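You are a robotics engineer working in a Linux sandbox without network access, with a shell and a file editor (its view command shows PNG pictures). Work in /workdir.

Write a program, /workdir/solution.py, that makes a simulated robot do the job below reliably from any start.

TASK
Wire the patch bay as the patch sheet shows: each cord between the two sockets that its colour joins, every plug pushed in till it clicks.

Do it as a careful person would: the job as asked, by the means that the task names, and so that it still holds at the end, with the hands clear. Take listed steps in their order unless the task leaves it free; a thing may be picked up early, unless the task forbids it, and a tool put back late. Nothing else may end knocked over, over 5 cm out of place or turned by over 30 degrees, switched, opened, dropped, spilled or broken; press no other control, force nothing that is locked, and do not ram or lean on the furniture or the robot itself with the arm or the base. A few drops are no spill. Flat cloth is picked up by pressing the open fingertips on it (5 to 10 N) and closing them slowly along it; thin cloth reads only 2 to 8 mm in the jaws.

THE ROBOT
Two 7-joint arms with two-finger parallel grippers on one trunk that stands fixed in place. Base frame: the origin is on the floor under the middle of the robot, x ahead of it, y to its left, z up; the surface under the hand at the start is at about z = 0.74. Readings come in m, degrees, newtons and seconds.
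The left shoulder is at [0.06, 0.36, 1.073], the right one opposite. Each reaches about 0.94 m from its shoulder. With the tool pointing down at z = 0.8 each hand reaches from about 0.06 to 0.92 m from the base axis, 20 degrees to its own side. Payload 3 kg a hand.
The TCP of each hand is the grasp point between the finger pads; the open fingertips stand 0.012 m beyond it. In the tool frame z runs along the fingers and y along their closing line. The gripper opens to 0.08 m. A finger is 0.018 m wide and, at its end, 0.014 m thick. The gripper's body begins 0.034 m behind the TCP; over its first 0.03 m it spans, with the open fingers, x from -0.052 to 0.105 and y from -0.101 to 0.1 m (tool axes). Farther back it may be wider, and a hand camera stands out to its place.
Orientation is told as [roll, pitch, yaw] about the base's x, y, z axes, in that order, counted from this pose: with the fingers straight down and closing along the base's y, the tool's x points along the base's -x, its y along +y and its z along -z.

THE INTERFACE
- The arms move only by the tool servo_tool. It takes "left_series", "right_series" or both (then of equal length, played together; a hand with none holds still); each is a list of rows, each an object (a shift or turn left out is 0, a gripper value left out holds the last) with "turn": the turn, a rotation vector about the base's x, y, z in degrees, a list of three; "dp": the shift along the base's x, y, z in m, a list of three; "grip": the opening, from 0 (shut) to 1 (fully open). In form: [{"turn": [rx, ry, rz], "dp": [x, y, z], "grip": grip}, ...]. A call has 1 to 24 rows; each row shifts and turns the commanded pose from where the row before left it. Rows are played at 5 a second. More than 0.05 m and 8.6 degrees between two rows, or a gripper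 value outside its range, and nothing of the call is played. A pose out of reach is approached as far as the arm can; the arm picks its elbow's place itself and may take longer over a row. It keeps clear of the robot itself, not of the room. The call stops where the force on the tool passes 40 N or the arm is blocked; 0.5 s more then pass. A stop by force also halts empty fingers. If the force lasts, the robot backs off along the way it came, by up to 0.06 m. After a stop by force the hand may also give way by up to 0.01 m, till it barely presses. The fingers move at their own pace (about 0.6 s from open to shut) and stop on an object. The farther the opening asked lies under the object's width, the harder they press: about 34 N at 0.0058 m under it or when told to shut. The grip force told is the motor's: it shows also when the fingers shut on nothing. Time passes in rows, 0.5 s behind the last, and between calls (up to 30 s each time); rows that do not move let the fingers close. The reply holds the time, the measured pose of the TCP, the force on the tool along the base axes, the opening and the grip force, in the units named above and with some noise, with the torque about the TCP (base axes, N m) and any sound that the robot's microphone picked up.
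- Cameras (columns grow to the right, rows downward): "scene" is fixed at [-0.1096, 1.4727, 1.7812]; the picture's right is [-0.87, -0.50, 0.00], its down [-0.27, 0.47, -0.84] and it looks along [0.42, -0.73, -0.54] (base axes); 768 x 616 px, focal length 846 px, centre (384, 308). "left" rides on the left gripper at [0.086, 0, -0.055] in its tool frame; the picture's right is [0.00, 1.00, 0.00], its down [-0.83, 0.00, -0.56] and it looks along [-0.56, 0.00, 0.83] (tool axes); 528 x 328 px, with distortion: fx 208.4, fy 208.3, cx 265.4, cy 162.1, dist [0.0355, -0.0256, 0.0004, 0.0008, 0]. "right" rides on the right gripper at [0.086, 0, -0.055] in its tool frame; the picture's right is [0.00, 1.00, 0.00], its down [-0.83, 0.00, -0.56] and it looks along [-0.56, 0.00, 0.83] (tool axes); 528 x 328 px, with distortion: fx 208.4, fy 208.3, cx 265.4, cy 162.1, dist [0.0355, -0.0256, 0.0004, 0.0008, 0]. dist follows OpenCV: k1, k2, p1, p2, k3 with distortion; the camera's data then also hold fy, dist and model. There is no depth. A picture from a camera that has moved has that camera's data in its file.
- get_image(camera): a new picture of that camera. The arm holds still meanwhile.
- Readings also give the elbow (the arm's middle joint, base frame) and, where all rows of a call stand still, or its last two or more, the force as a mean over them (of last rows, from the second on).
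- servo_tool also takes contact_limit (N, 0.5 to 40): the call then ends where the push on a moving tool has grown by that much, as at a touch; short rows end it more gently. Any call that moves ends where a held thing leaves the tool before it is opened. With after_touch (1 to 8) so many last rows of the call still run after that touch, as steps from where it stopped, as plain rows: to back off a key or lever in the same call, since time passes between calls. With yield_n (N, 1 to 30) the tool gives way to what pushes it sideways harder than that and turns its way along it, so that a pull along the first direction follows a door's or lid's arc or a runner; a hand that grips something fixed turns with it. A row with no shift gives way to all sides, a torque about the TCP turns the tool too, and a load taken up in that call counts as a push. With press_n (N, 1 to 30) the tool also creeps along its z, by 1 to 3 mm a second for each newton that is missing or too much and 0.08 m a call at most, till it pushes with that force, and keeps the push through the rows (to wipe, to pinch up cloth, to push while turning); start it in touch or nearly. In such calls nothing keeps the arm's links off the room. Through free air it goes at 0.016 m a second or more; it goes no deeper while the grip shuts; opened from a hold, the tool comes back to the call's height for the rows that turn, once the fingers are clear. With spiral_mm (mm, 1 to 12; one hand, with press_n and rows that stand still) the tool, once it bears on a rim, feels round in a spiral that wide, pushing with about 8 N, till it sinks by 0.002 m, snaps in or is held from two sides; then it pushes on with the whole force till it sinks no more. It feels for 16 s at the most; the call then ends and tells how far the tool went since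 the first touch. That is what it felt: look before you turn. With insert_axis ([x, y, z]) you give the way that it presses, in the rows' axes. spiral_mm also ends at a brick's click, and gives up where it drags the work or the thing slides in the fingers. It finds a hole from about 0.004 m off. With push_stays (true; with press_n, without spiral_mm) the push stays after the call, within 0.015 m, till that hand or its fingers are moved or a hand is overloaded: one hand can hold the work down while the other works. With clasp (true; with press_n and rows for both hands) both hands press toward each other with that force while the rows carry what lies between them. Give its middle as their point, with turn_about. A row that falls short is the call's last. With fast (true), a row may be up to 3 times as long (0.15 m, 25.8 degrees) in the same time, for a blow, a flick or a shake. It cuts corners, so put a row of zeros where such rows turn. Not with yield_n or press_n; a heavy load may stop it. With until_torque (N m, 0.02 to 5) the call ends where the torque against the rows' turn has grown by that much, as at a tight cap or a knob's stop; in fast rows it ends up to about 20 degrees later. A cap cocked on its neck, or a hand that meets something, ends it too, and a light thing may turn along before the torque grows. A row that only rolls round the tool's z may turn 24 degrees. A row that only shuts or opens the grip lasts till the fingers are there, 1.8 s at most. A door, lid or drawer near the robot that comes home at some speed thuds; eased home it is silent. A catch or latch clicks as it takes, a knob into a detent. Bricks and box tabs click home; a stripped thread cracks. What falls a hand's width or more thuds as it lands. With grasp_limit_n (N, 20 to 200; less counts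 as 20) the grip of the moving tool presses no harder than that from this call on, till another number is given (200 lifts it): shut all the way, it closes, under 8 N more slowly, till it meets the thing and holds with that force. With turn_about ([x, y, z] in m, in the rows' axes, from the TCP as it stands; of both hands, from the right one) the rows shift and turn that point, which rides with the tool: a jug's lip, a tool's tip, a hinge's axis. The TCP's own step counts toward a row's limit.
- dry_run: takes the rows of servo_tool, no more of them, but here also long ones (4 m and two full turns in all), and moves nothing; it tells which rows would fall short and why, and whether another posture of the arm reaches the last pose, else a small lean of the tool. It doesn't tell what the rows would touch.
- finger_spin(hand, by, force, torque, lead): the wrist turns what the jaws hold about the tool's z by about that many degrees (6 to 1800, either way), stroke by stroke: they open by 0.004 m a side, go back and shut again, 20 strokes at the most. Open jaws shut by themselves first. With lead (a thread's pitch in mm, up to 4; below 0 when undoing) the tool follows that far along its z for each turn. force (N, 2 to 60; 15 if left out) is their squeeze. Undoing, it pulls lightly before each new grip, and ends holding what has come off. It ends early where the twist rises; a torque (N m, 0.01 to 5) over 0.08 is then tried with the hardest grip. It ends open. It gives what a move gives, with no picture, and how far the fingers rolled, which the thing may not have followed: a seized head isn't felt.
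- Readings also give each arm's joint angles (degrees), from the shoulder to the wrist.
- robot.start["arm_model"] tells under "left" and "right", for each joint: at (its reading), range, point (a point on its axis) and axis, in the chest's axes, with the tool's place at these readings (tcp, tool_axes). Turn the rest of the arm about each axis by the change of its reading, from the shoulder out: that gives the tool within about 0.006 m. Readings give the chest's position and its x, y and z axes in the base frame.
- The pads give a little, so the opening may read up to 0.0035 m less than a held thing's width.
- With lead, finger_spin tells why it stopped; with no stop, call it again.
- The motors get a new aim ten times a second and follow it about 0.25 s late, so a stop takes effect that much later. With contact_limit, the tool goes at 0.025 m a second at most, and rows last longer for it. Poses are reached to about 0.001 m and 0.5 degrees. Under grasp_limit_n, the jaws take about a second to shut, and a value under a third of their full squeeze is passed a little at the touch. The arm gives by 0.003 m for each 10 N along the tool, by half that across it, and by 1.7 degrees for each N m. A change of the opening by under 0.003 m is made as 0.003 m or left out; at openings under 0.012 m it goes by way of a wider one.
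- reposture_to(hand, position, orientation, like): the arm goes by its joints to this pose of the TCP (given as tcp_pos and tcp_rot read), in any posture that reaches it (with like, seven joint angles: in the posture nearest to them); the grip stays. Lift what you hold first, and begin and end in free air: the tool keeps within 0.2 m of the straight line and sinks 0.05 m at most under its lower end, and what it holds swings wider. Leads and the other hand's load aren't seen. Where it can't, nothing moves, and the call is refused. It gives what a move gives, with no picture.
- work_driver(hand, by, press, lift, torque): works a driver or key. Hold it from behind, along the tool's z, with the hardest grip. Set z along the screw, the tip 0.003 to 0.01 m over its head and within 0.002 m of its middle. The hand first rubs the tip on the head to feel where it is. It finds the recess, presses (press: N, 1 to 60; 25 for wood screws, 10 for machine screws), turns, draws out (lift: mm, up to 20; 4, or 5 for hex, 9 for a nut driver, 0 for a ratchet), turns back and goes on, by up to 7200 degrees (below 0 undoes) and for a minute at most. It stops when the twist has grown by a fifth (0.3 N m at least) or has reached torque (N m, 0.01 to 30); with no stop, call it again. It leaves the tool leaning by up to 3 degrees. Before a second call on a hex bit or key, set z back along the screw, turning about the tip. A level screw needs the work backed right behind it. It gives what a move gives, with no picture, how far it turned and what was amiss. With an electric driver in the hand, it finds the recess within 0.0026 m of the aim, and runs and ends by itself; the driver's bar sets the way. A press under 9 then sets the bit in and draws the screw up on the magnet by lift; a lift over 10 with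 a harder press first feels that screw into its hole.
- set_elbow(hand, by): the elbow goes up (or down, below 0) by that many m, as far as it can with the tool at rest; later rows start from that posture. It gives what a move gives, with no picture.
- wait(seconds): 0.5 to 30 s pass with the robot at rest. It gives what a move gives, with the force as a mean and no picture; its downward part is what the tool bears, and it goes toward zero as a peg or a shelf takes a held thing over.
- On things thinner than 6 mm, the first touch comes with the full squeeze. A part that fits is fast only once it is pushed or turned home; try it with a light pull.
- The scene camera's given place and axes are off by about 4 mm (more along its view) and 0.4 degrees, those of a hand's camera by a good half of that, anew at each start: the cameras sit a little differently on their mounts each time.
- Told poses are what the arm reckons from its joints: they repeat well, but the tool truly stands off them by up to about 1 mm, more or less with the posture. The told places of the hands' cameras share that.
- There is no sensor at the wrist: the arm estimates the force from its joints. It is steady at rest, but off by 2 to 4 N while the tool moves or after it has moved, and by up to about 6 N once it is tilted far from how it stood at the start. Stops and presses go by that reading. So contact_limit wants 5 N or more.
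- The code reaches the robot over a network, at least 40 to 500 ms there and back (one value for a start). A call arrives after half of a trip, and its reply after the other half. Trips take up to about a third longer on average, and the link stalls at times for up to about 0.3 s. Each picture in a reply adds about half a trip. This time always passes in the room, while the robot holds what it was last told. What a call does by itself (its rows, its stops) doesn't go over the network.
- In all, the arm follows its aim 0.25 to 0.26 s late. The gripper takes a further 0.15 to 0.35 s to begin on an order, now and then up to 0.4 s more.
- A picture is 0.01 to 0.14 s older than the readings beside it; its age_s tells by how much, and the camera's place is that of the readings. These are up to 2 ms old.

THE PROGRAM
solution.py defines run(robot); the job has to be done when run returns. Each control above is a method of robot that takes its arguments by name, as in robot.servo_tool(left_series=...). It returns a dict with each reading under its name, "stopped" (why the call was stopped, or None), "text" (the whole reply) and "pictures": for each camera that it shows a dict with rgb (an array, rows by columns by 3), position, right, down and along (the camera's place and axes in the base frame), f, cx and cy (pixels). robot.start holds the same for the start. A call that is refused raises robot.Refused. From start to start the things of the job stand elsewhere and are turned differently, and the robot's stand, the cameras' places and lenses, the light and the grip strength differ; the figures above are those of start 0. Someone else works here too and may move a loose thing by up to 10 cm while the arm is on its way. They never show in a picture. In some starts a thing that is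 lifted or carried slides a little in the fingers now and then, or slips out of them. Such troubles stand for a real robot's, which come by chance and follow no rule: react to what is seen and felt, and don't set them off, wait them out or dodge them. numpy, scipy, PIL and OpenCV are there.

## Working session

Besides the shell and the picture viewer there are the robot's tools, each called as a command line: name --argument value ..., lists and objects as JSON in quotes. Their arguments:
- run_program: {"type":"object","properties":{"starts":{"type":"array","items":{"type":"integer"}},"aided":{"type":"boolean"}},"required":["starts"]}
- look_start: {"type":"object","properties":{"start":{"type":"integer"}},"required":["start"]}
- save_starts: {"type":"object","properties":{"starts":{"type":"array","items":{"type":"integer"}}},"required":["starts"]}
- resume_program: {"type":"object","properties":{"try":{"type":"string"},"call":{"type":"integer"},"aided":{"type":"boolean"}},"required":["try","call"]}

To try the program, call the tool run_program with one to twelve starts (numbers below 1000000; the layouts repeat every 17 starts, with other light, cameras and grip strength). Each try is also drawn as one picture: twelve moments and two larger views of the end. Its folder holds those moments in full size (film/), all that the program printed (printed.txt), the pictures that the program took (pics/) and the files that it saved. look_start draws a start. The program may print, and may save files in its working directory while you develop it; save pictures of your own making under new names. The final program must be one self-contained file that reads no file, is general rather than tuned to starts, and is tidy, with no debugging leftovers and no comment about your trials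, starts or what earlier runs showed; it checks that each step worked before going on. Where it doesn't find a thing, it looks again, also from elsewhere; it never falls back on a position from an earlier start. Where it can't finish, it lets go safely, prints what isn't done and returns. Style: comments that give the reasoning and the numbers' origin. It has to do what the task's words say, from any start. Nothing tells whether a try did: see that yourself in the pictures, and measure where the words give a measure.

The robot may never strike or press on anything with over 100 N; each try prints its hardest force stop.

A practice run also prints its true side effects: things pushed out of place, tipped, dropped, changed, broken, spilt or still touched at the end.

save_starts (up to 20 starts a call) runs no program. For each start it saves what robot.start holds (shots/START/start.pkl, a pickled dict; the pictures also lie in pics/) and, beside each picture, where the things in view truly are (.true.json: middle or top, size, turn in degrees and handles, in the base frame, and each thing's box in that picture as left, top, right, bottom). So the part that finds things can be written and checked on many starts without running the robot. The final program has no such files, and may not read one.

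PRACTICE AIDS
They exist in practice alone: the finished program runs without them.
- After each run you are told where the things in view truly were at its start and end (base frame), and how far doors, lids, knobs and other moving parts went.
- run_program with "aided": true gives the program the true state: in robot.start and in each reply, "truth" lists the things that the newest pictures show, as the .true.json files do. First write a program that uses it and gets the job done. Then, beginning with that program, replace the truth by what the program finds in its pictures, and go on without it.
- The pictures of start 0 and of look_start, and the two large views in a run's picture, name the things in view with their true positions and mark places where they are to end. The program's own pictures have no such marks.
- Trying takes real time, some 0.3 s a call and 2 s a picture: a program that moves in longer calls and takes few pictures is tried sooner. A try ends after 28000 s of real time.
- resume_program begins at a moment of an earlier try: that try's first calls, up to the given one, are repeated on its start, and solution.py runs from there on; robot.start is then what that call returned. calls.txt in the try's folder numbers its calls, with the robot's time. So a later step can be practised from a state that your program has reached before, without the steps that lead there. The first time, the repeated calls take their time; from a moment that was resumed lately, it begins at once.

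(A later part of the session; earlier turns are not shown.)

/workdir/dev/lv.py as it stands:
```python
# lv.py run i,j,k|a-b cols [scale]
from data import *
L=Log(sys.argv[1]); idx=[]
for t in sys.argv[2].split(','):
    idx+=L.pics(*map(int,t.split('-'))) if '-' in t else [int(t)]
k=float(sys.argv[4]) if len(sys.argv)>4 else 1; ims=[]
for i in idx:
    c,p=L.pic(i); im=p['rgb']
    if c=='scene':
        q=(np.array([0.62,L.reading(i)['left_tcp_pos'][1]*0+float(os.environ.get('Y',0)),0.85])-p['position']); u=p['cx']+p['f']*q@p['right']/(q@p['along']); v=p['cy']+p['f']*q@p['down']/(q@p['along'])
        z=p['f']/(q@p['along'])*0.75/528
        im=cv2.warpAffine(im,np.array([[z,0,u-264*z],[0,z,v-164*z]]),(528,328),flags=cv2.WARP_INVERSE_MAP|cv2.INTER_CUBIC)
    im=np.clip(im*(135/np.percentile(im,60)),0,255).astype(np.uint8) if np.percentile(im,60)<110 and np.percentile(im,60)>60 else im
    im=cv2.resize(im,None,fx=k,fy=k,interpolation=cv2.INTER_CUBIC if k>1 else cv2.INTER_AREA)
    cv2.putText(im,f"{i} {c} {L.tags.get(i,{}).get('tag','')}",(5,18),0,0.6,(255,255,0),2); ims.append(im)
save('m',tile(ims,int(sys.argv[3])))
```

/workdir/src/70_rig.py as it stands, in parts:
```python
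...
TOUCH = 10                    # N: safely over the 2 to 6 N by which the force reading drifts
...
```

View /workdir/v/m.png

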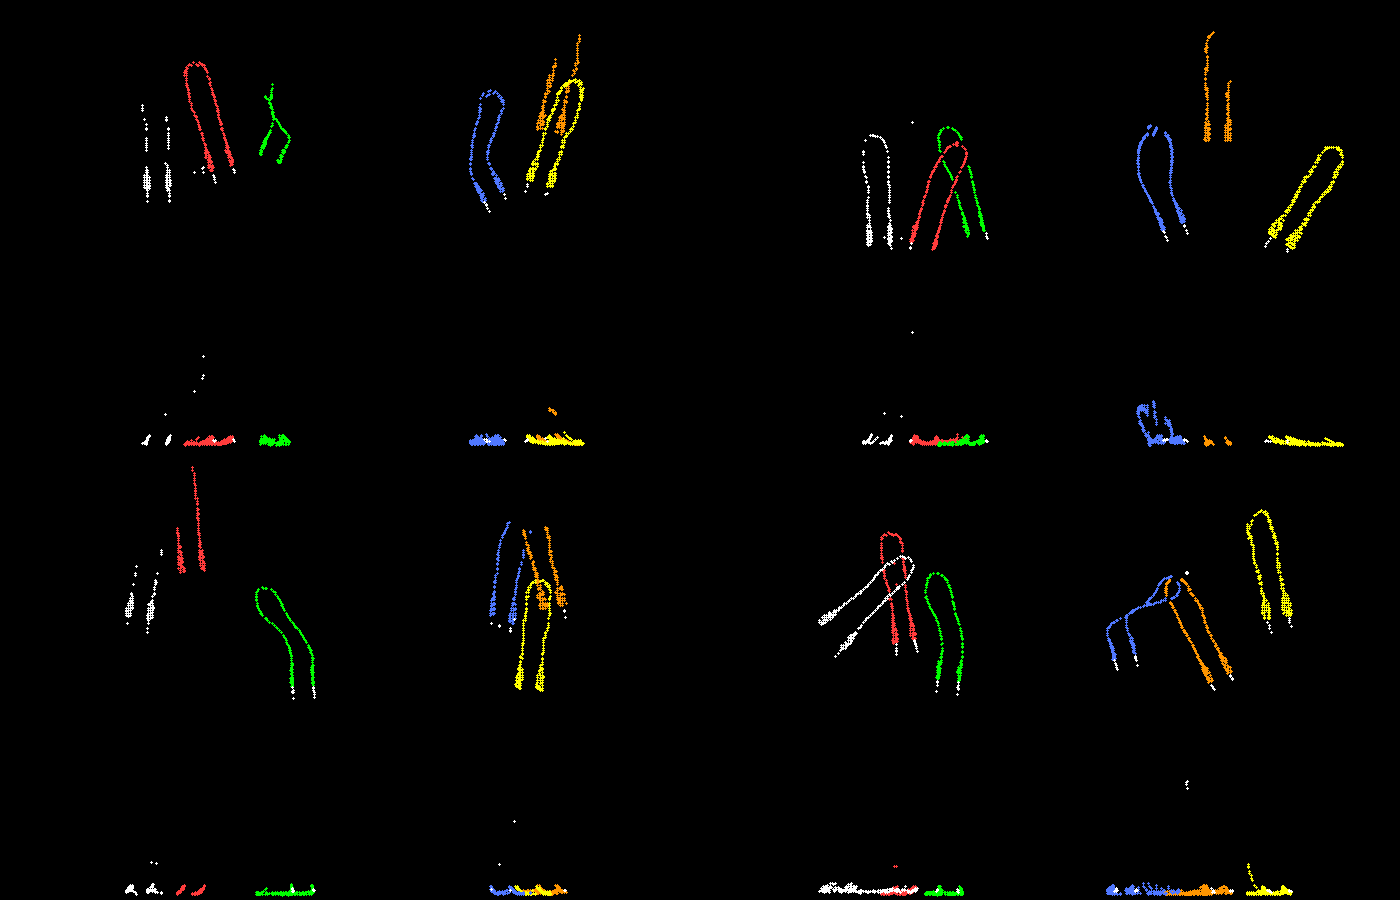

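```bash
cd /workdir && sed -i "s/else \[int(t)\]/else [min(L.pics(),key=lambda i:abs(i-int(t)+0.1))]/" dev/lv.py && rm v/m.png && python dev/lv.py 009_start11 88-91,132-135,177,178,215,216,244,252,238-241 3
```

```text
(no output)
```

View /workdir/v/m.png

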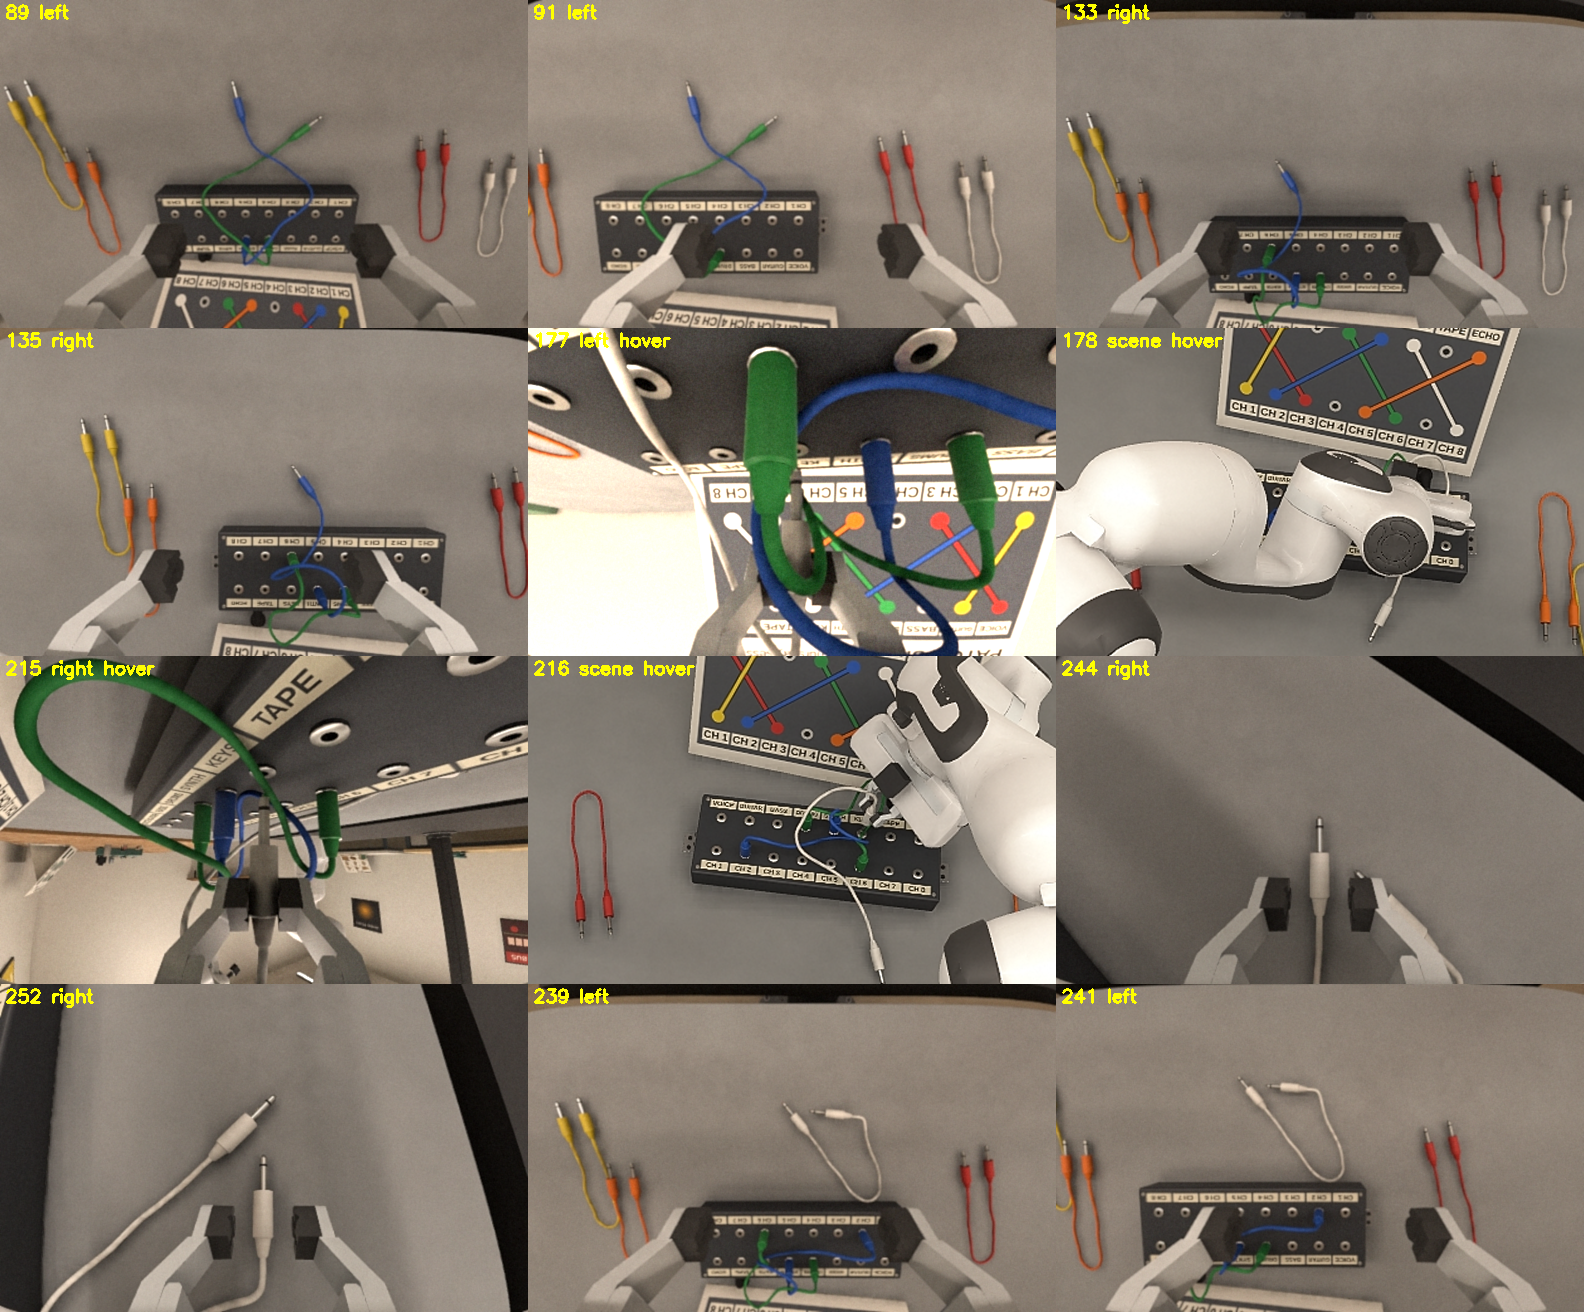

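```bash
cd /workdir && cat > dev/n.sh <<'E'
#!/bin/bash
# n.sh run [from] [count]: condensed notes
grep -v "stop/sound.*force on the tool changed" /workdir/runs/$1*/notes.txt | sed -E 's/stopped in row [0-9]+ \((left|right) hand\): //; s/the force on the tool changed by as much as was asked; the commanded pose now lies on the row.s line, as far along as the tool got/TOUCH/; s/it sank and bears again, or is held from two sides; the commanded pose is now the measured one/SANK/; s/; the commanded pose is now the measured one//; s/(0\.[0-9]{3})[0-9]/\1/g; s/ -?0\.000/ 0/g; s/\b0\.([0-9])/.\1/g; s/true-mine mm //' | awk -v a=${2:-0} '{n=substr($1,2)+0; if (n>=a) print}' | grep -vE "${4:-XXXX}" | head -${3:-60} | cut -c1-230
E
chmod +x dev/n.sh; dev/n.sh 009_start16 0 45; echo; dev/n.sh 009_start5 0 38 "close|down|grasped"
```

```text
#30 t51 plan green (0, 3) (([.454 .179 .747], [-.990 .138 0], .871), ([.459 .221 .747], [-.990 .140 0], .857)) right [.465 .177 .755 -8.0 46.0 0] 44 .028 1.8 None (128, .99)
#34 t62 close right .876 .853 [-.001 0 .002] 5.5
#37 t66 down None [.001 0 0 .031 .086 .100]
#39 t68 grasped [-1.9  .3 -1.2] tool [.6 .1 2.2] tilt 90 mine 85 w .013 q (30, 67, 23, 65, 10, 76, 47)
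#47 t85 hover [-.8  1.5 -1.3] tool [-.4 -.3  2.1] tilt 6 mine 0 w .012 q (12, 60, 16, 62, 29, 75, -118)
#49 t87 in TOUCH [.000 0 .030 -.100 .013 -.100]  (2.2, -2.3, -1.2)
#50 t105 press None [-.002 -.002 .027 -1.2 .013 -.500]  (3.8, -.1, 8.7)
#52 t108 in TOUCH [-.001 0 .027 .200 .113 .100]  (1.1, .4, -.2)
#53 t125 press None [.003 -.009 .021 -1.7 .313 1.8]  (4.1, -3.4, 6.6)
#55 t129 in TOUCH [-.002 0 .021 -.200 -.187 .100]  (.6, -1.3, -.2)
#56 t146 press None [-.006 -.001 .016 .200 .013 -.600]  (3.1, -1.1, 7.9)
#57 t148 PRINT Trying again: the green plug did not go in.
#58 t149 rest [.380 -.050 .747] [-.500 -.866 0] 3.24
#70 t173 plan green (0, 3) (([.388 -.043 .747], [-.373 -.927 0], .831), ([.425 .158 .747], [.729 .683 0], .777)) right [.392 -.033 .755 68.1 46.0 0] 44 .028 2.09 None (128, .99)
#72 t179 close right .872 .854 [-.000 0 .002] 6.13
#74 t183 down None [.000 0 0 .227 -.275 .300]
#76 t184 grasped [-.6 -.7 -2. ] tool [-.6  .3  2.1] tilt 90 mine 84 w .013 q (37, 40, 12, 112, -21, 69, -5)
#81 t196 hover [-2.6  2.7 -.5] tool [-2.4  .4  3. ] tilt 8 mine 0 w .012 q (18, 59, 5, 62, 39, 77, -122)
#83 t200 in TOUCH [.000 0 .020 .400 -.025 -.100]  (3.6, -.9, -1.2)
#84 t207 press SANK [.002 -.004 0 -.700 -1.7 .500] snap (.6, -2.1, .8)
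#85 t207 seated [-2.9  4.2  .1] tool [-3.6 -.2  3.6] tilt 1 mine 2 w .012 q (17, 65, 7, 58, 39, 77, -123)
#95 t221 plan blue (0, 4) (([.497 -.123 .747], [-.961 -.276 0], .811), ([.508 -.163 .747], [-.959 -.280 0], .807)) left [.500 -.122 .752 16.1 0 0] 90 .028 2.11 None None
#99 t234 close left .852 .823 [-.000 0 .001] 6.39
#101 t237 down None [-.001 0 0 -.109 .064 .100]
#103 t239 grasped [-.8 -.2 -.1] tool [.9 0.  .1] tilt 90 mine 84 w .013 q (38, 46, 11, 102, -26, 32, 82)
#104 t241 rest [.420 .400 .747] [-.000 1.0 0] 4.82
#121 t282 plan blue (0, 4) (([.432 .325 .747], [.641 .767 0], .937), ([.421 .400 .747], [-.119 .992 0], .881)) left [.421 .397 .752 -83.1 0 0] 90 .028 5.52 blue None
#123 t290 close left .841 .792 [-.001 0 .001] 4.36
#125 t294 down None [-.000 0 0 .317 -.038 -.199]
#127 t295 grasped [ .4 -.8 -1.3] tool [-.7  .3  1.3] tilt 90 mine 86 w .013 q (-17, 20, 12, 159, 17, 1, -105)
#128 t297 rest [.380 -.350 .747] [-.500 .866 0] 3.64
#132 t309 PRINT Trying again: the left hand did not arrive (out of reach).
#133 t310 rest [.580 .550 .747] [-1.0 0 0] 3.36
#145 t337 plan blue (0, 4) (([.582 .545 .747], [-.980 -.197 0], .663)) left [.593 .547 .755 11.4 49.5 0] 40.5 .028 6.16 blue (7.5, 1.57)
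#147 t341 close left .866 .801 [.000 0 .005] 4.36
#149 t345 down None [.000 0 -.001 .598 -.042 .300]
#151 t346 grasped [-1.7 -.5 -5. ] tool [-2.3 -.1  4.8] tilt 90 mine 86 w .012 q (-20, 59, 3, 75, -6, 92, -3)
#157 t362 hover [.4 .1 .4] tool [-.6  0.  -.1] tilt 36 mine 0 w .012 q (17, 43, 19, 97, -84, 34, 106)
#159 t365 in TOUCH [.001 .001 .017 0 -.057 .400]  (-.3, .1, 1.2)
#160 t374 press SANK [.014 .004 -.007 1.7 6.0 .600]  (-2.2, .5, 1.5)
#162 t380 in None [.000 0 -.001 -.100 -.157 .200]  (-1.4, -.4, 2.8)
#163 t397 press None [-.000 -.002 -.011 -.200 -.557 .300]  (5.6, -.4, 7.7)
#165 t403 in None [-.000 0 -.001 -.200 -.157 .300]  (-2.8, 1.1, 1.9)
#166 t415 press the force on the tool passed its limit at 40 N (the readings are from after the stop) [.000 .007 -.012 -.500 -.057 .200]  (-4.6, .3, 4.1)
#167 t418 PRINT Trying again: the blue plug did not go in.

#30 t53 plan green (0, 3) (([.509 .282 .747], [-.996 -.089 0], .762), ([.512 .240 .747], [-.996 -.087 0], .755)) left [.519 .283 .755 5.1 40.0 0] 50 .028 3.65 green (-128, 2.38)
#42 t80 hover [ 1.1  1.5 -2.5] tool [ 3.1 -.1  .2] tilt 1 mine 0 w .013 q (22, 60, -11, 63, 54, 88, -130)
#44 t84 in TOUCH [.000 0 .012 .400 .199 -.300]  (2, -.7, -.5)
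#45 t92 press SANK [.000 0 0 -1.6 -2.1 .800] snap (1.1, -1.7, 2.6)
#46 t92 seated [ .5  1.9 -.7] tool [ 1.6 -.8 -1. ] tilt 1 mine 2 w .013 q (20, 65, -8, 58, 54, 87, -132)
#57 t111 plan blue (0, 4) (([.442 -.209 .747], [-.997 -.070 0], .8), ([.445 -.251 .747], [-.996 -.079 0], .795)) right [.453 -.209 .755 4.0 46.0 0] 44 .028 2.44 None (135, 1.92)
#70 t138 hover [-3.2  2.3 -.5] tool [-2.4  .6  3.2] tilt 1 mine 0 w .013 q (15, 60, 6, 60, 34, 85, -127)
#72 t142 in TOUCH [-.000 0 .029 .200 -.203 -.200]  (-.4, -1.3, 2.6)
#73 t151 press SANK [.004 -.001 -.001 0 -2.6 .900] snap (-2.8, -2.8, 3.3)
#74 t151 seated [-2.8  2.7  1.6] tool [-3.8  .1  1.8] tilt 1 mine 3 w .013 q (13, 69, 8, 51, 33, 87, -127)
#85 t170 plan green (1, 5) (([.589 .210 .747], [.053 .998 0], .845)) left [.589 .207 .755 -93.1 -20.0 0] 110 .028 2.29 None None
#93 t190 rest [.460 .050 .747] [-.000 1.0 0] 7.79
#103 t214 plan green (1, 5) (([.462 .051 .747], [-.705 .708 0], .844)) left [.469 .044 .755 -45.1 46.0 0] 44 .028 2.92 None (-22.5, 2.58)
#116 t243 hover [-.2  1.5 -1.6] tool [1.7 1.3 .6] tilt 1 mine 0 w .012 q (25, 39, 9, 102, -112, 11, 116)
#118 t247 in TOUCH [.000 0 .012 -.100 -.200 -.200]  (.5, -2.2, -2.3)
#119 t257 press SANK [.001 0 0 .300 -2.2 -.200] snap (-.2, -1.7, .6)
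#120 t257 seated [-1.3  .9 -.1] tool [ 1.1  .3 -1.1] tilt 1 mine 2 w .013 q (12, 46, 25, 101, -125, 21, 119)
#130 t272 plan blue (1, 1) (([.642 .285 .751], [-.336 .926 -.171], .805)) left [.647 .278 .762 -81.0 28.7 -16.9] 50 .028 3.98 blue (-112, 2.12)
#141 t295 hover [-.5 -0.  -.9] tool [ .6 -.4  .7] tilt 1 mine 0 w .013 q (-23, 46, 40, 103, 26, 54, -121)
#143 t299 in TOUCH [.000 0 .011 .100 -.334 -.200]  (1.9, -.9, -2.3)
#144 t307 press SANK [.000 .001 -.001 -1.1 -4.0 2.3] snap (.4, -.8, -.6)
#145 t307 seated [-.2  1.1  1.1] tool [-.4 -.6 -1.5] tilt 1 mine 4 w .013 q (-24, 53, 40, 102, 27, 52, -126)
#155 t323 plan white (0, 5) (([.475 .351 .747], [-.995 -.097 0], .778), ([.471 .393 .747], [-.995 -.091 0], .728)) left [.482 .394 .755 5.3 33.0 0] 57 .028 1.7 None None
#162 t336 rest [.380 0 .747] [-.500 -.866 0] 2.12
#173 t364 plan white (0, 5) (([.379 -.006 .747], [-.219 -.975 0], .879), ([.519 .192 .747], [-.996 -.078 0], .747)) left [.522 .192 .752 4.5 0 0] 90 .028 .0035 None None
#176 t374 PRINT Trying again: the white plug is no longer where it was.
#182 t384 plan white (0, 5) (([.379 -.007 .747], [-.211 -.977 0], .884), ([.523 .192 .752], [-.895 -.127 .427], .606)) right [.382 .003 .755 77.8 46.0 0] 44 .028 3.92 white (128, 3.84)
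#185 t394 PRINT Trying again: the white plug is no longer where it was.
#192 t411 plan white (0, 5) (([.379 -.007 .747], [-.210 -.977 0], .86), ([.522 .192 .751], [-.942 -.129 .307], .669)) right [.382 .003 .755 77.8 46.0 0] 44 .028 3.22 white (128, 3.84)
#195 t424 PRINT Trying again: the white plug is no longer where it was.
#202 t438 plan white (0, 5) (([.379 -.006 .747], [-.202 -.979 0], .869), ([.520 .193 .747], [-.995 -.097 0], .626)) right [.381 .004 .755 78.3 46.0 0] 44 .028 4.13 white (128, 3.84)
#206 t451 PRINT Trying again: the white plug is no longer where it was.
#213 t466 plan white (0, 5) (([.379 -.006 .747], [-.216 -.976 0], .837), ([.520 .193 .747], [-.995 -.093 0], .644)) right [.382 .004 .755 77.5 49.5 0] 40.5 .028 4.19 None (135, 2.72)
#216 t477 PRINT Trying again: the white plug is no longer where it was.
#223 t491 plan white (0, 5) (([.379 -.006 .747], [-.206 -.978 0], .846), ([.519 .193 .747], [-.997 -.070 0], .602)) right [.381 .003 .755 78.1 46.0 0] 44 .028 3.22 white (128, 3.84)
#226 t503 PRINT Trying again: the white plug is no longer where it was.
#233 t518 plan white (0, 5) (([.379 -.007 .747], [-.210 -.977 0], .853), ([.520 .193 .747], [-.997 -.068 0], .655)) right [.382 .003 .755 77.9 46.0 0] 44 .028 3.52 white (128, 3.84)
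#236 t530 PRINT Trying again: the white plug is no longer where it was.
```

```bash
cd /workdir && ls && wc -l src/*.py dev/*.py && cat src/10_base.py src/20_view.py src/30_bay.py
```

```text
dev
pics
runs
shots
solution.py
src
start0
v
   59 src/10_base.py
   78 src/20_view.py
  143 src/30_bay.py
   99 src/35_sheet.py
  226 src/40_plug.py
  138 src/50_arm.py
  150 src/60_plan.py
  131 src/70_rig.py
  365 src/80_job.py
   23 dev/camu.py
   52 dev/data.py
   23 dev/e1.py
   37 dev/e2.py
   35 dev/e3.py
   19 dev/e4.py
   23 dev/e5.py
   18 dev/e6.py
   46 dev/lib0.py
   16 dev/lv.py
   14 dev/mont.py
   30 dev/t1.py
    7 dev/t2.py
   27 dev/t3.py
   24 dev/t4.py
   29 dev/t5.py
   17 dev/t6.py
   19 dev/t7.py
   25 dev/t8.py
   45 dev/wrap.py
 1918 total
import itertools

import cv2
import numpy as np
from scipy import ndimage, optimize
from scipy.spatial.transform import Rotation

# ---------------------------------------------------------------------------
# Geometry
# ---------------------------------------------------------------------------

UP = np.array([0.0, 0.0, 1.0])
FINGERS_DOWN = np.diag([-1.0, 1.0, -1.0])     # the tool's axes at roll = pitch = yaw = 0
SIDE = {"left": 1, "right": -1}               # sign of y on each hand's own side
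CAMERA_AT = np.array([0.086, 0.0, -0.055])    # hand camera in the tool frame (data sheet)
TABLE = 0.74


def unit(v):
    v = np.asarray(v, float)
    return v / np.maximum(np.linalg.norm(v, axis=-1, keepdims=True), 1e-12)


def turn(axis, degrees):
    return Rotation.from_rotvec(unit(axis) * np.radians(degrees)).as_matrix()


def tool_axes(angles):
    """Tool orientation for (yaw, pitch, roll); a positive pitch lifts the camera and leans the hand away from it."""
    return Rotation.from_euler("ZYX", angles, degrees=True).as_matrix() @ FINGERS_DOWN


def as_pose(hand, position, axes):
    """[x, y, z, yaw, pitch, roll], the yaw counted the way that the wrist turns: 60 +- 160 degrees inward."""
    angles = Rotation.from_matrix(axes @ FINGERS_DOWN).as_euler("ZYX", degrees=True)
    middle = -60 * SIDE[hand]
    angles[..., 0] = (angles[..., 0] - middle + 180) % 360 - 180 + middle
    return np.concatenate([position, angles], -1)


def shifted(pose, by):
    return pose + np.concatenate([by, np.zeros_like(by)], -1)


def heading(v):
    return np.degrees(np.arctan2(v[1], v[0]))


def angle_between(a, b):
    return np.degrees(np.arccos(np.clip(np.dot(unit(a), unit(b)), -1, 1)))


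def grid(*axes):
    return np.stack(np.meshgrid(*axes, indexing="ij"), -1)


def tool_pose(reply, hand):
    axes = Rotation.from_euler("xyz", reply[hand + "_tcp_rot"], degrees=True).as_matrix()
    return np.array(reply[hand + "_tcp_pos"], float), axes @ FINGERS_DOWN


# ---------------------------------------------------------------------------
# Pictures
# ---------------------------------------------------------------------------

class View:
    """One picture of a hand camera, with its lens, its place and the hand's pose."""

    def __init__(self, picture, hand, reading, mount):
        self.hand = hand
        self.rgb = np.asarray(picture["rgb"], np.float32)
        self.focal = np.array([picture["f"], picture.get("fy", picture["f"])])
        self.centre = np.array([picture["cx"], picture["cy"]])
        self.dist = np.array(picture.get("dist", np.zeros(5)), float)
        u, _, vt = np.linalg.svd(np.array([picture[k] for k in ("right", "down", "along")], float))
        self.told = np.array(picture["position"], float), u @ vt
        self.tcp, self.tool = tool_pose(reading, hand)
        self.opening = reading[hand + "_gripper_width"]
        self.remount(mount)
        self.free = self._unhidden()

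    def remount(self, mount):
        """Correct the told camera pose by a shift (m) and a turn (rad) in the camera's axes."""
        place, axes = self.told
        self.place = place + mount[:3] @ axes
        self.axes = Rotation.from_rotvec(mount[3:]).as_matrix() @ axes

    def project(self, points):
        """Pixels of base-frame points; points behind or far beside the lens land off the picture."""
        p = (np.asarray(points) - self.place) @ self.axes.T
        depth = np.maximum(p[..., 2], 1e-4)
        x, y = p[..., 0] / depth, p[..., 1] / depth
        r2 = np.minimum(x * x + y * y, 2.6)       # the polynomial folds back past the corners
        k1, k2, p1, p2, k3 = self.dist
        gain = 1 + r2 * (k1 + r2 * (k2 + r2 * k3))
        bent = np.stack([x * gain + 2 * p1 * x * y + p2 * (r2 + 2 * x * x),
                         y * gain + p1 * (r2 + 2 * y * y) + 2 * p2 * x * y], -1)
        return np.clip(bent * self.focal + self.centre, -3000, 3000)

    def rays(self, pixels):
        lens = np.array([[self.focal[0], 0, self.centre[0]], [0, self.focal[1], self.centre[1]], [0, 0, 1]])
        pixels = np.asarray(pixels, float)
        flat = cv2.undistortPoints(pixels.reshape(-1, 1, 2), lens, self.dist)[:, 0]
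        return unit(np.c_[flat, np.ones(len(flat))] @ self.axes).reshape(*pixels.shape[:-1], 3)

    def at_height(self, pixels, z):
        rays = self.rays(pixels)
        return self.place + rays * ((z - self.place[2]) / np.minimum(rays[..., 2:], -1e-3))

    def look_up(self, image, points):
        """Values of a picture-sized array at base-frame points, 0 off the picture."""
        return sample(image, self.project(points))

    def _unhidden(self):
        """1 where the hand's own fingers and palm do not cover the picture."""
        mask = np.ones(self.rgb.shape[:2], np.uint8)
        for sign in (1, -1):
            for near, far in zip(FINGER_SECTIONS, FINGER_SECTIONS[1:]):
                corners = [(x, sign * (self.opening / 2 + y), z) for z, half, inner, outer in (near, far)
                           for x in (-half, half) for y in (inner, outer)]
                pixels = self.project(self.tcp + np.array(corners) @ self.tool.T)
                cv2.fillConvexPoly(mask, cv2.convexHull(np.round(pixels).astype(np.int32)), 0)
        mask[-8:] = 0
        return cv2.erode(mask, np.ones((5, 5), np.uint8)).astype(np.float32)


def sample(image, pixels):
    flat = pixels.reshape(-1, 2).astype(np.float32)
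    padded = np.pad(flat, ((0, -len(flat) % 512), (0, 0))).reshape(-1, 512, 2)    # remap wants a 2-D map
    values = cv2.remap(image, padded, None, cv2.INTER_LINEAR).reshape(-1, *image.shape[2:])
    return values[:len(flat)].reshape(*pixels.shape[:-1], *image.shape[2:])


# A finger's cross-sections from tip to root: z, half width, inner and outer y beyond half the opening.
FINGER_SECTIONS = [(0.012, 0.009, 0.0, 0.0145), (-0.007, 0.009, 0.0, 0.015),
                   (-0.009, 0.009, 0.007, 0.016), (-0.026, 0.0105, 0.012, 0.027),
                   (-0.045, 0.0105, 0.012, 0.027)]


# ---------------------------------------------------------------------------
# The patch bay, and the cameras' mounts
# ---------------------------------------------------------------------------

BACK, FRONT = 0, 1            # rows; a socket is (row, column), column 0 at the robot's left
COLUMNS = 8
PITCH, ROW_GAP = 0.043, 0.056                 # socket spacing, measured in pictures like all sizes here
BAY_HALF = np.array([0.066, 0.185])           # half depth and half length of the case
BAY_TOP = TABLE + 0.048
LABEL_BAND = (0.044, 0.060)                   # distance of the cream label strips from the middle line
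SOCKETS = list(itertools.product((BACK, FRONT), range(COLUMNS)))


class Frame:
    """A level frame: x points away from the robot, y to its left."""

    def __init__(self, x, y, z, yaw):
        self.origin, self.yaw, self.axes = np.array([x, y, z]), yaw, turn(UP, yaw)

    def world(self, local):
        return self.origin + np.asarray(local, float) @ self.axes.T

    def local(self, points):
        return (np.asarray(points, float) - self.origin) @ self.axes


class Bay(Frame):
    """The origin is the middle of the top face."""

    def socket(self, socket):
        row, column = socket
        return self.world([(0.5 - row) * ROW_GAP, ((COLUMNS - 1) / 2 - column) * PITCH, 0])


def from_above(view, image, xs, ys, z):
    return view.look_up(image, grid(xs, ys, [z])[:, :, 0])


def find_bay(views):
    """Rough pose: a black case with two cream strips, matched in the pictures as seen from above."""
    step = 0.002
    xs, ys = np.arange(0.35, 0.95, step), np.arange(-0.45, 0.45, step)
    total, weight = 0, 1e-6
    for view in views:
        grey = view.rgb.mean(2)
        seen = from_above(view, view.free, xs, ys, BAY_TOP)
        table = np.median(grey[view.free > 0])
        total += seen * np.clip(from_above(view, grey, xs, ys, BAY_TOP) / table - 0.75, -0.25, 0.25) * 4
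        weight += seen
    light = (total / np.maximum(weight, 1)).astype(np.float32)
    best = (0, None)
    patch = grid(np.arange(-90, 91) * step, np.arange(-110, 111) * step, [0])[:, :, 0]
    for yaw in np.arange(-35, 35.1, 1.0):
        x, y = np.abs(patch @ turn(UP, yaw)).transpose(2, 0, 1)[:2]
        strips = (x > LABEL_BAND[0]) & (x < LABEL_BAND[1]) & (y < COLUMNS * PITCH / 2)
        case = (x < BAY_HALF[0]) & (y < BAY_HALF[1])
        rim = (x < BAY_HALF[0]) & (y < BAY_HALF[1] + 0.03) & ~case
        template = (strips * 2.0 - case + rim).astype(np.float32)
        score = cv2.filter2D(light, -1, template / np.abs(template).sum(), borderType=cv2.BORDER_CONSTANT)
        i, j = np.unravel_index(score.argmax(), score.shape)
        best = max(best, (score[i, j], Bay(xs[i], ys[j], BAY_TOP, yaw)), key=lambda b: b[0])
    return best[1] if best[0] > 0.4 else None


def find_socket(view, near, reach):
    """Pixel of the empty socket (a bright ring round a dark hole) within `reach` of a point, or None."""
    step, half = 0.0004, 28
    if (view.place - near)[2] < 0.45 * np.linalg.norm(view.place - near):
        return None                                               # too flat a view to centre a ring in
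    span = np.arange(-half - round(reach / step), half + round(reach / step) + 1) * step
    xs, ys = near[0] + span, near[1] + span
    if from_above(view, view.free, xs[::6], ys[::6], near[2]).mean() < 0.97:
        return None
    grey = from_above(view, view.rgb.mean(2), xs, ys, near[2])
    dark = np.percentile(grey, 35)
    # The metal shines on one side only; clipping keeps that from pulling the centre.
    ring = np.clip((grey - dark) / (0.9 * dark + 5), -0.3, 1).astype(np.float32)
    radius = np.linalg.norm(grid(*[np.arange(-half, half + 1) * step] * 2), axis=2)
    template = cv2.GaussianBlur(((radius < 0.0076) - 1.3 * (radius < 0.0033)).astype(np.float32), (0, 0), 2)
    score = cv2.matchTemplate(ring, template, cv2.TM_CCOEFF_NORMED)
    i, j = np.unravel_index(score.argmax(), score.shape)
    if score[i, j] < 0.7 or min(i, j) == 0 or max(i, j) == len(score) - 1:
        return None
    di, dj = [(a - c) / (2 * (a - 2 * b + c)) for a, b, c in (score[i - 1:i + 2, j], score[i, j - 1:j + 2])]
    return view.project([xs[half + i] + di * step, ys[half + j] + dj * step, near[2]])


PAD_MIDDLE = np.array([-0.0021, 0.046, 0.003])   # what the centroid of an open pad's outline stands for


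def find_pads(view):
    """[(base-frame point, pixel)] of the open hand's black pads, where they stand against a light ground."""
    grey = cv2.GaussianBlur(view.rgb.mean(2), (0, 0), 0.7)
    found = []
    for sign in (1, -1):
        point = view.tcp + view.tool @ (PAD_MIDDLE * [1, sign, 1])
        u, v = np.round(view.project(point)).astype(int)
        patch = grey[v - 42:v + 43, u - 36:u + 37]
        pad = np.percentile(patch[32:53, 29:44], 75)
        labels, _ = ndimage.label(ndimage.binary_opening(patch < 1.5 * pad, iterations=2))
        blob = labels == labels[42, 36]
        if 1450 < blob.sum() < 2150 and not (blob[[0, -1]].any() or blob[:, [0, -1]].any()):
            found.append((point, np.array(ndimage.center_of_mass(blob))[::-1] + [u - 36, v - 42]))
    return found


def fit_bay(bay, views):
    """Fit the bay and both cameras' mounts to the sockets and pads seen. Returns (bay, mounts) or None."""
    pads = [find_pads(view) for view in views]
    start = np.r_[bay.origin, bay.yaw, np.zeros(12)]
    # The cameras sit about 2 mm (more along the view) and 0.25 degrees off their told poses.
    prior = np.r_[1, 1, 0.001, 100, np.tile([0.002, 0.002, 0.004, 0.004, 0.004, 0.004], 2)]

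    def unpack(x):
        mounts = {"left": x[4:10], "right": x[10:]}
        for view in views:
            view.remount(mounts[view.hand])
        return Bay(*x[:4]), mounts

    def misfit(x):
        trial, _ = unpack(x)
        errors = [(x - start) / prior]
        for view, sockets, marks in zip(views, seen, pads):
            pairs = [(trial.socket(s), pixel) for s, pixel in sockets] + marks
            if pairs:
                points, pixels = map(np.array, zip(*pairs))
                errors.append((view.project(points) - pixels).ravel() / 0.8)
        return np.concatenate(errors)

    x = start
    for reach in (0.009, 0.004):
        bay, _ = unpack(x)
        seen = [[(s, pixel) for s in SOCKETS if (pixel := find_socket(view, bay.socket(s), reach)) is not None]
                for view in views]
        x = optimize.least_squares(misfit, x, x_scale=np.minimum(prior, 1), loss="soft_l1").x
    # Both end columns have to be seen, or the fit could sit a whole column off.
    columns = {s[1] for sockets in seen for s, _ in sockets}
    if len(columns) < COLUMNS or sum(map(len, seen)) < 24:
        return None
    fit_bay.debug = seen, pads, misfit(x)[16:]
    return unpack(x)
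```

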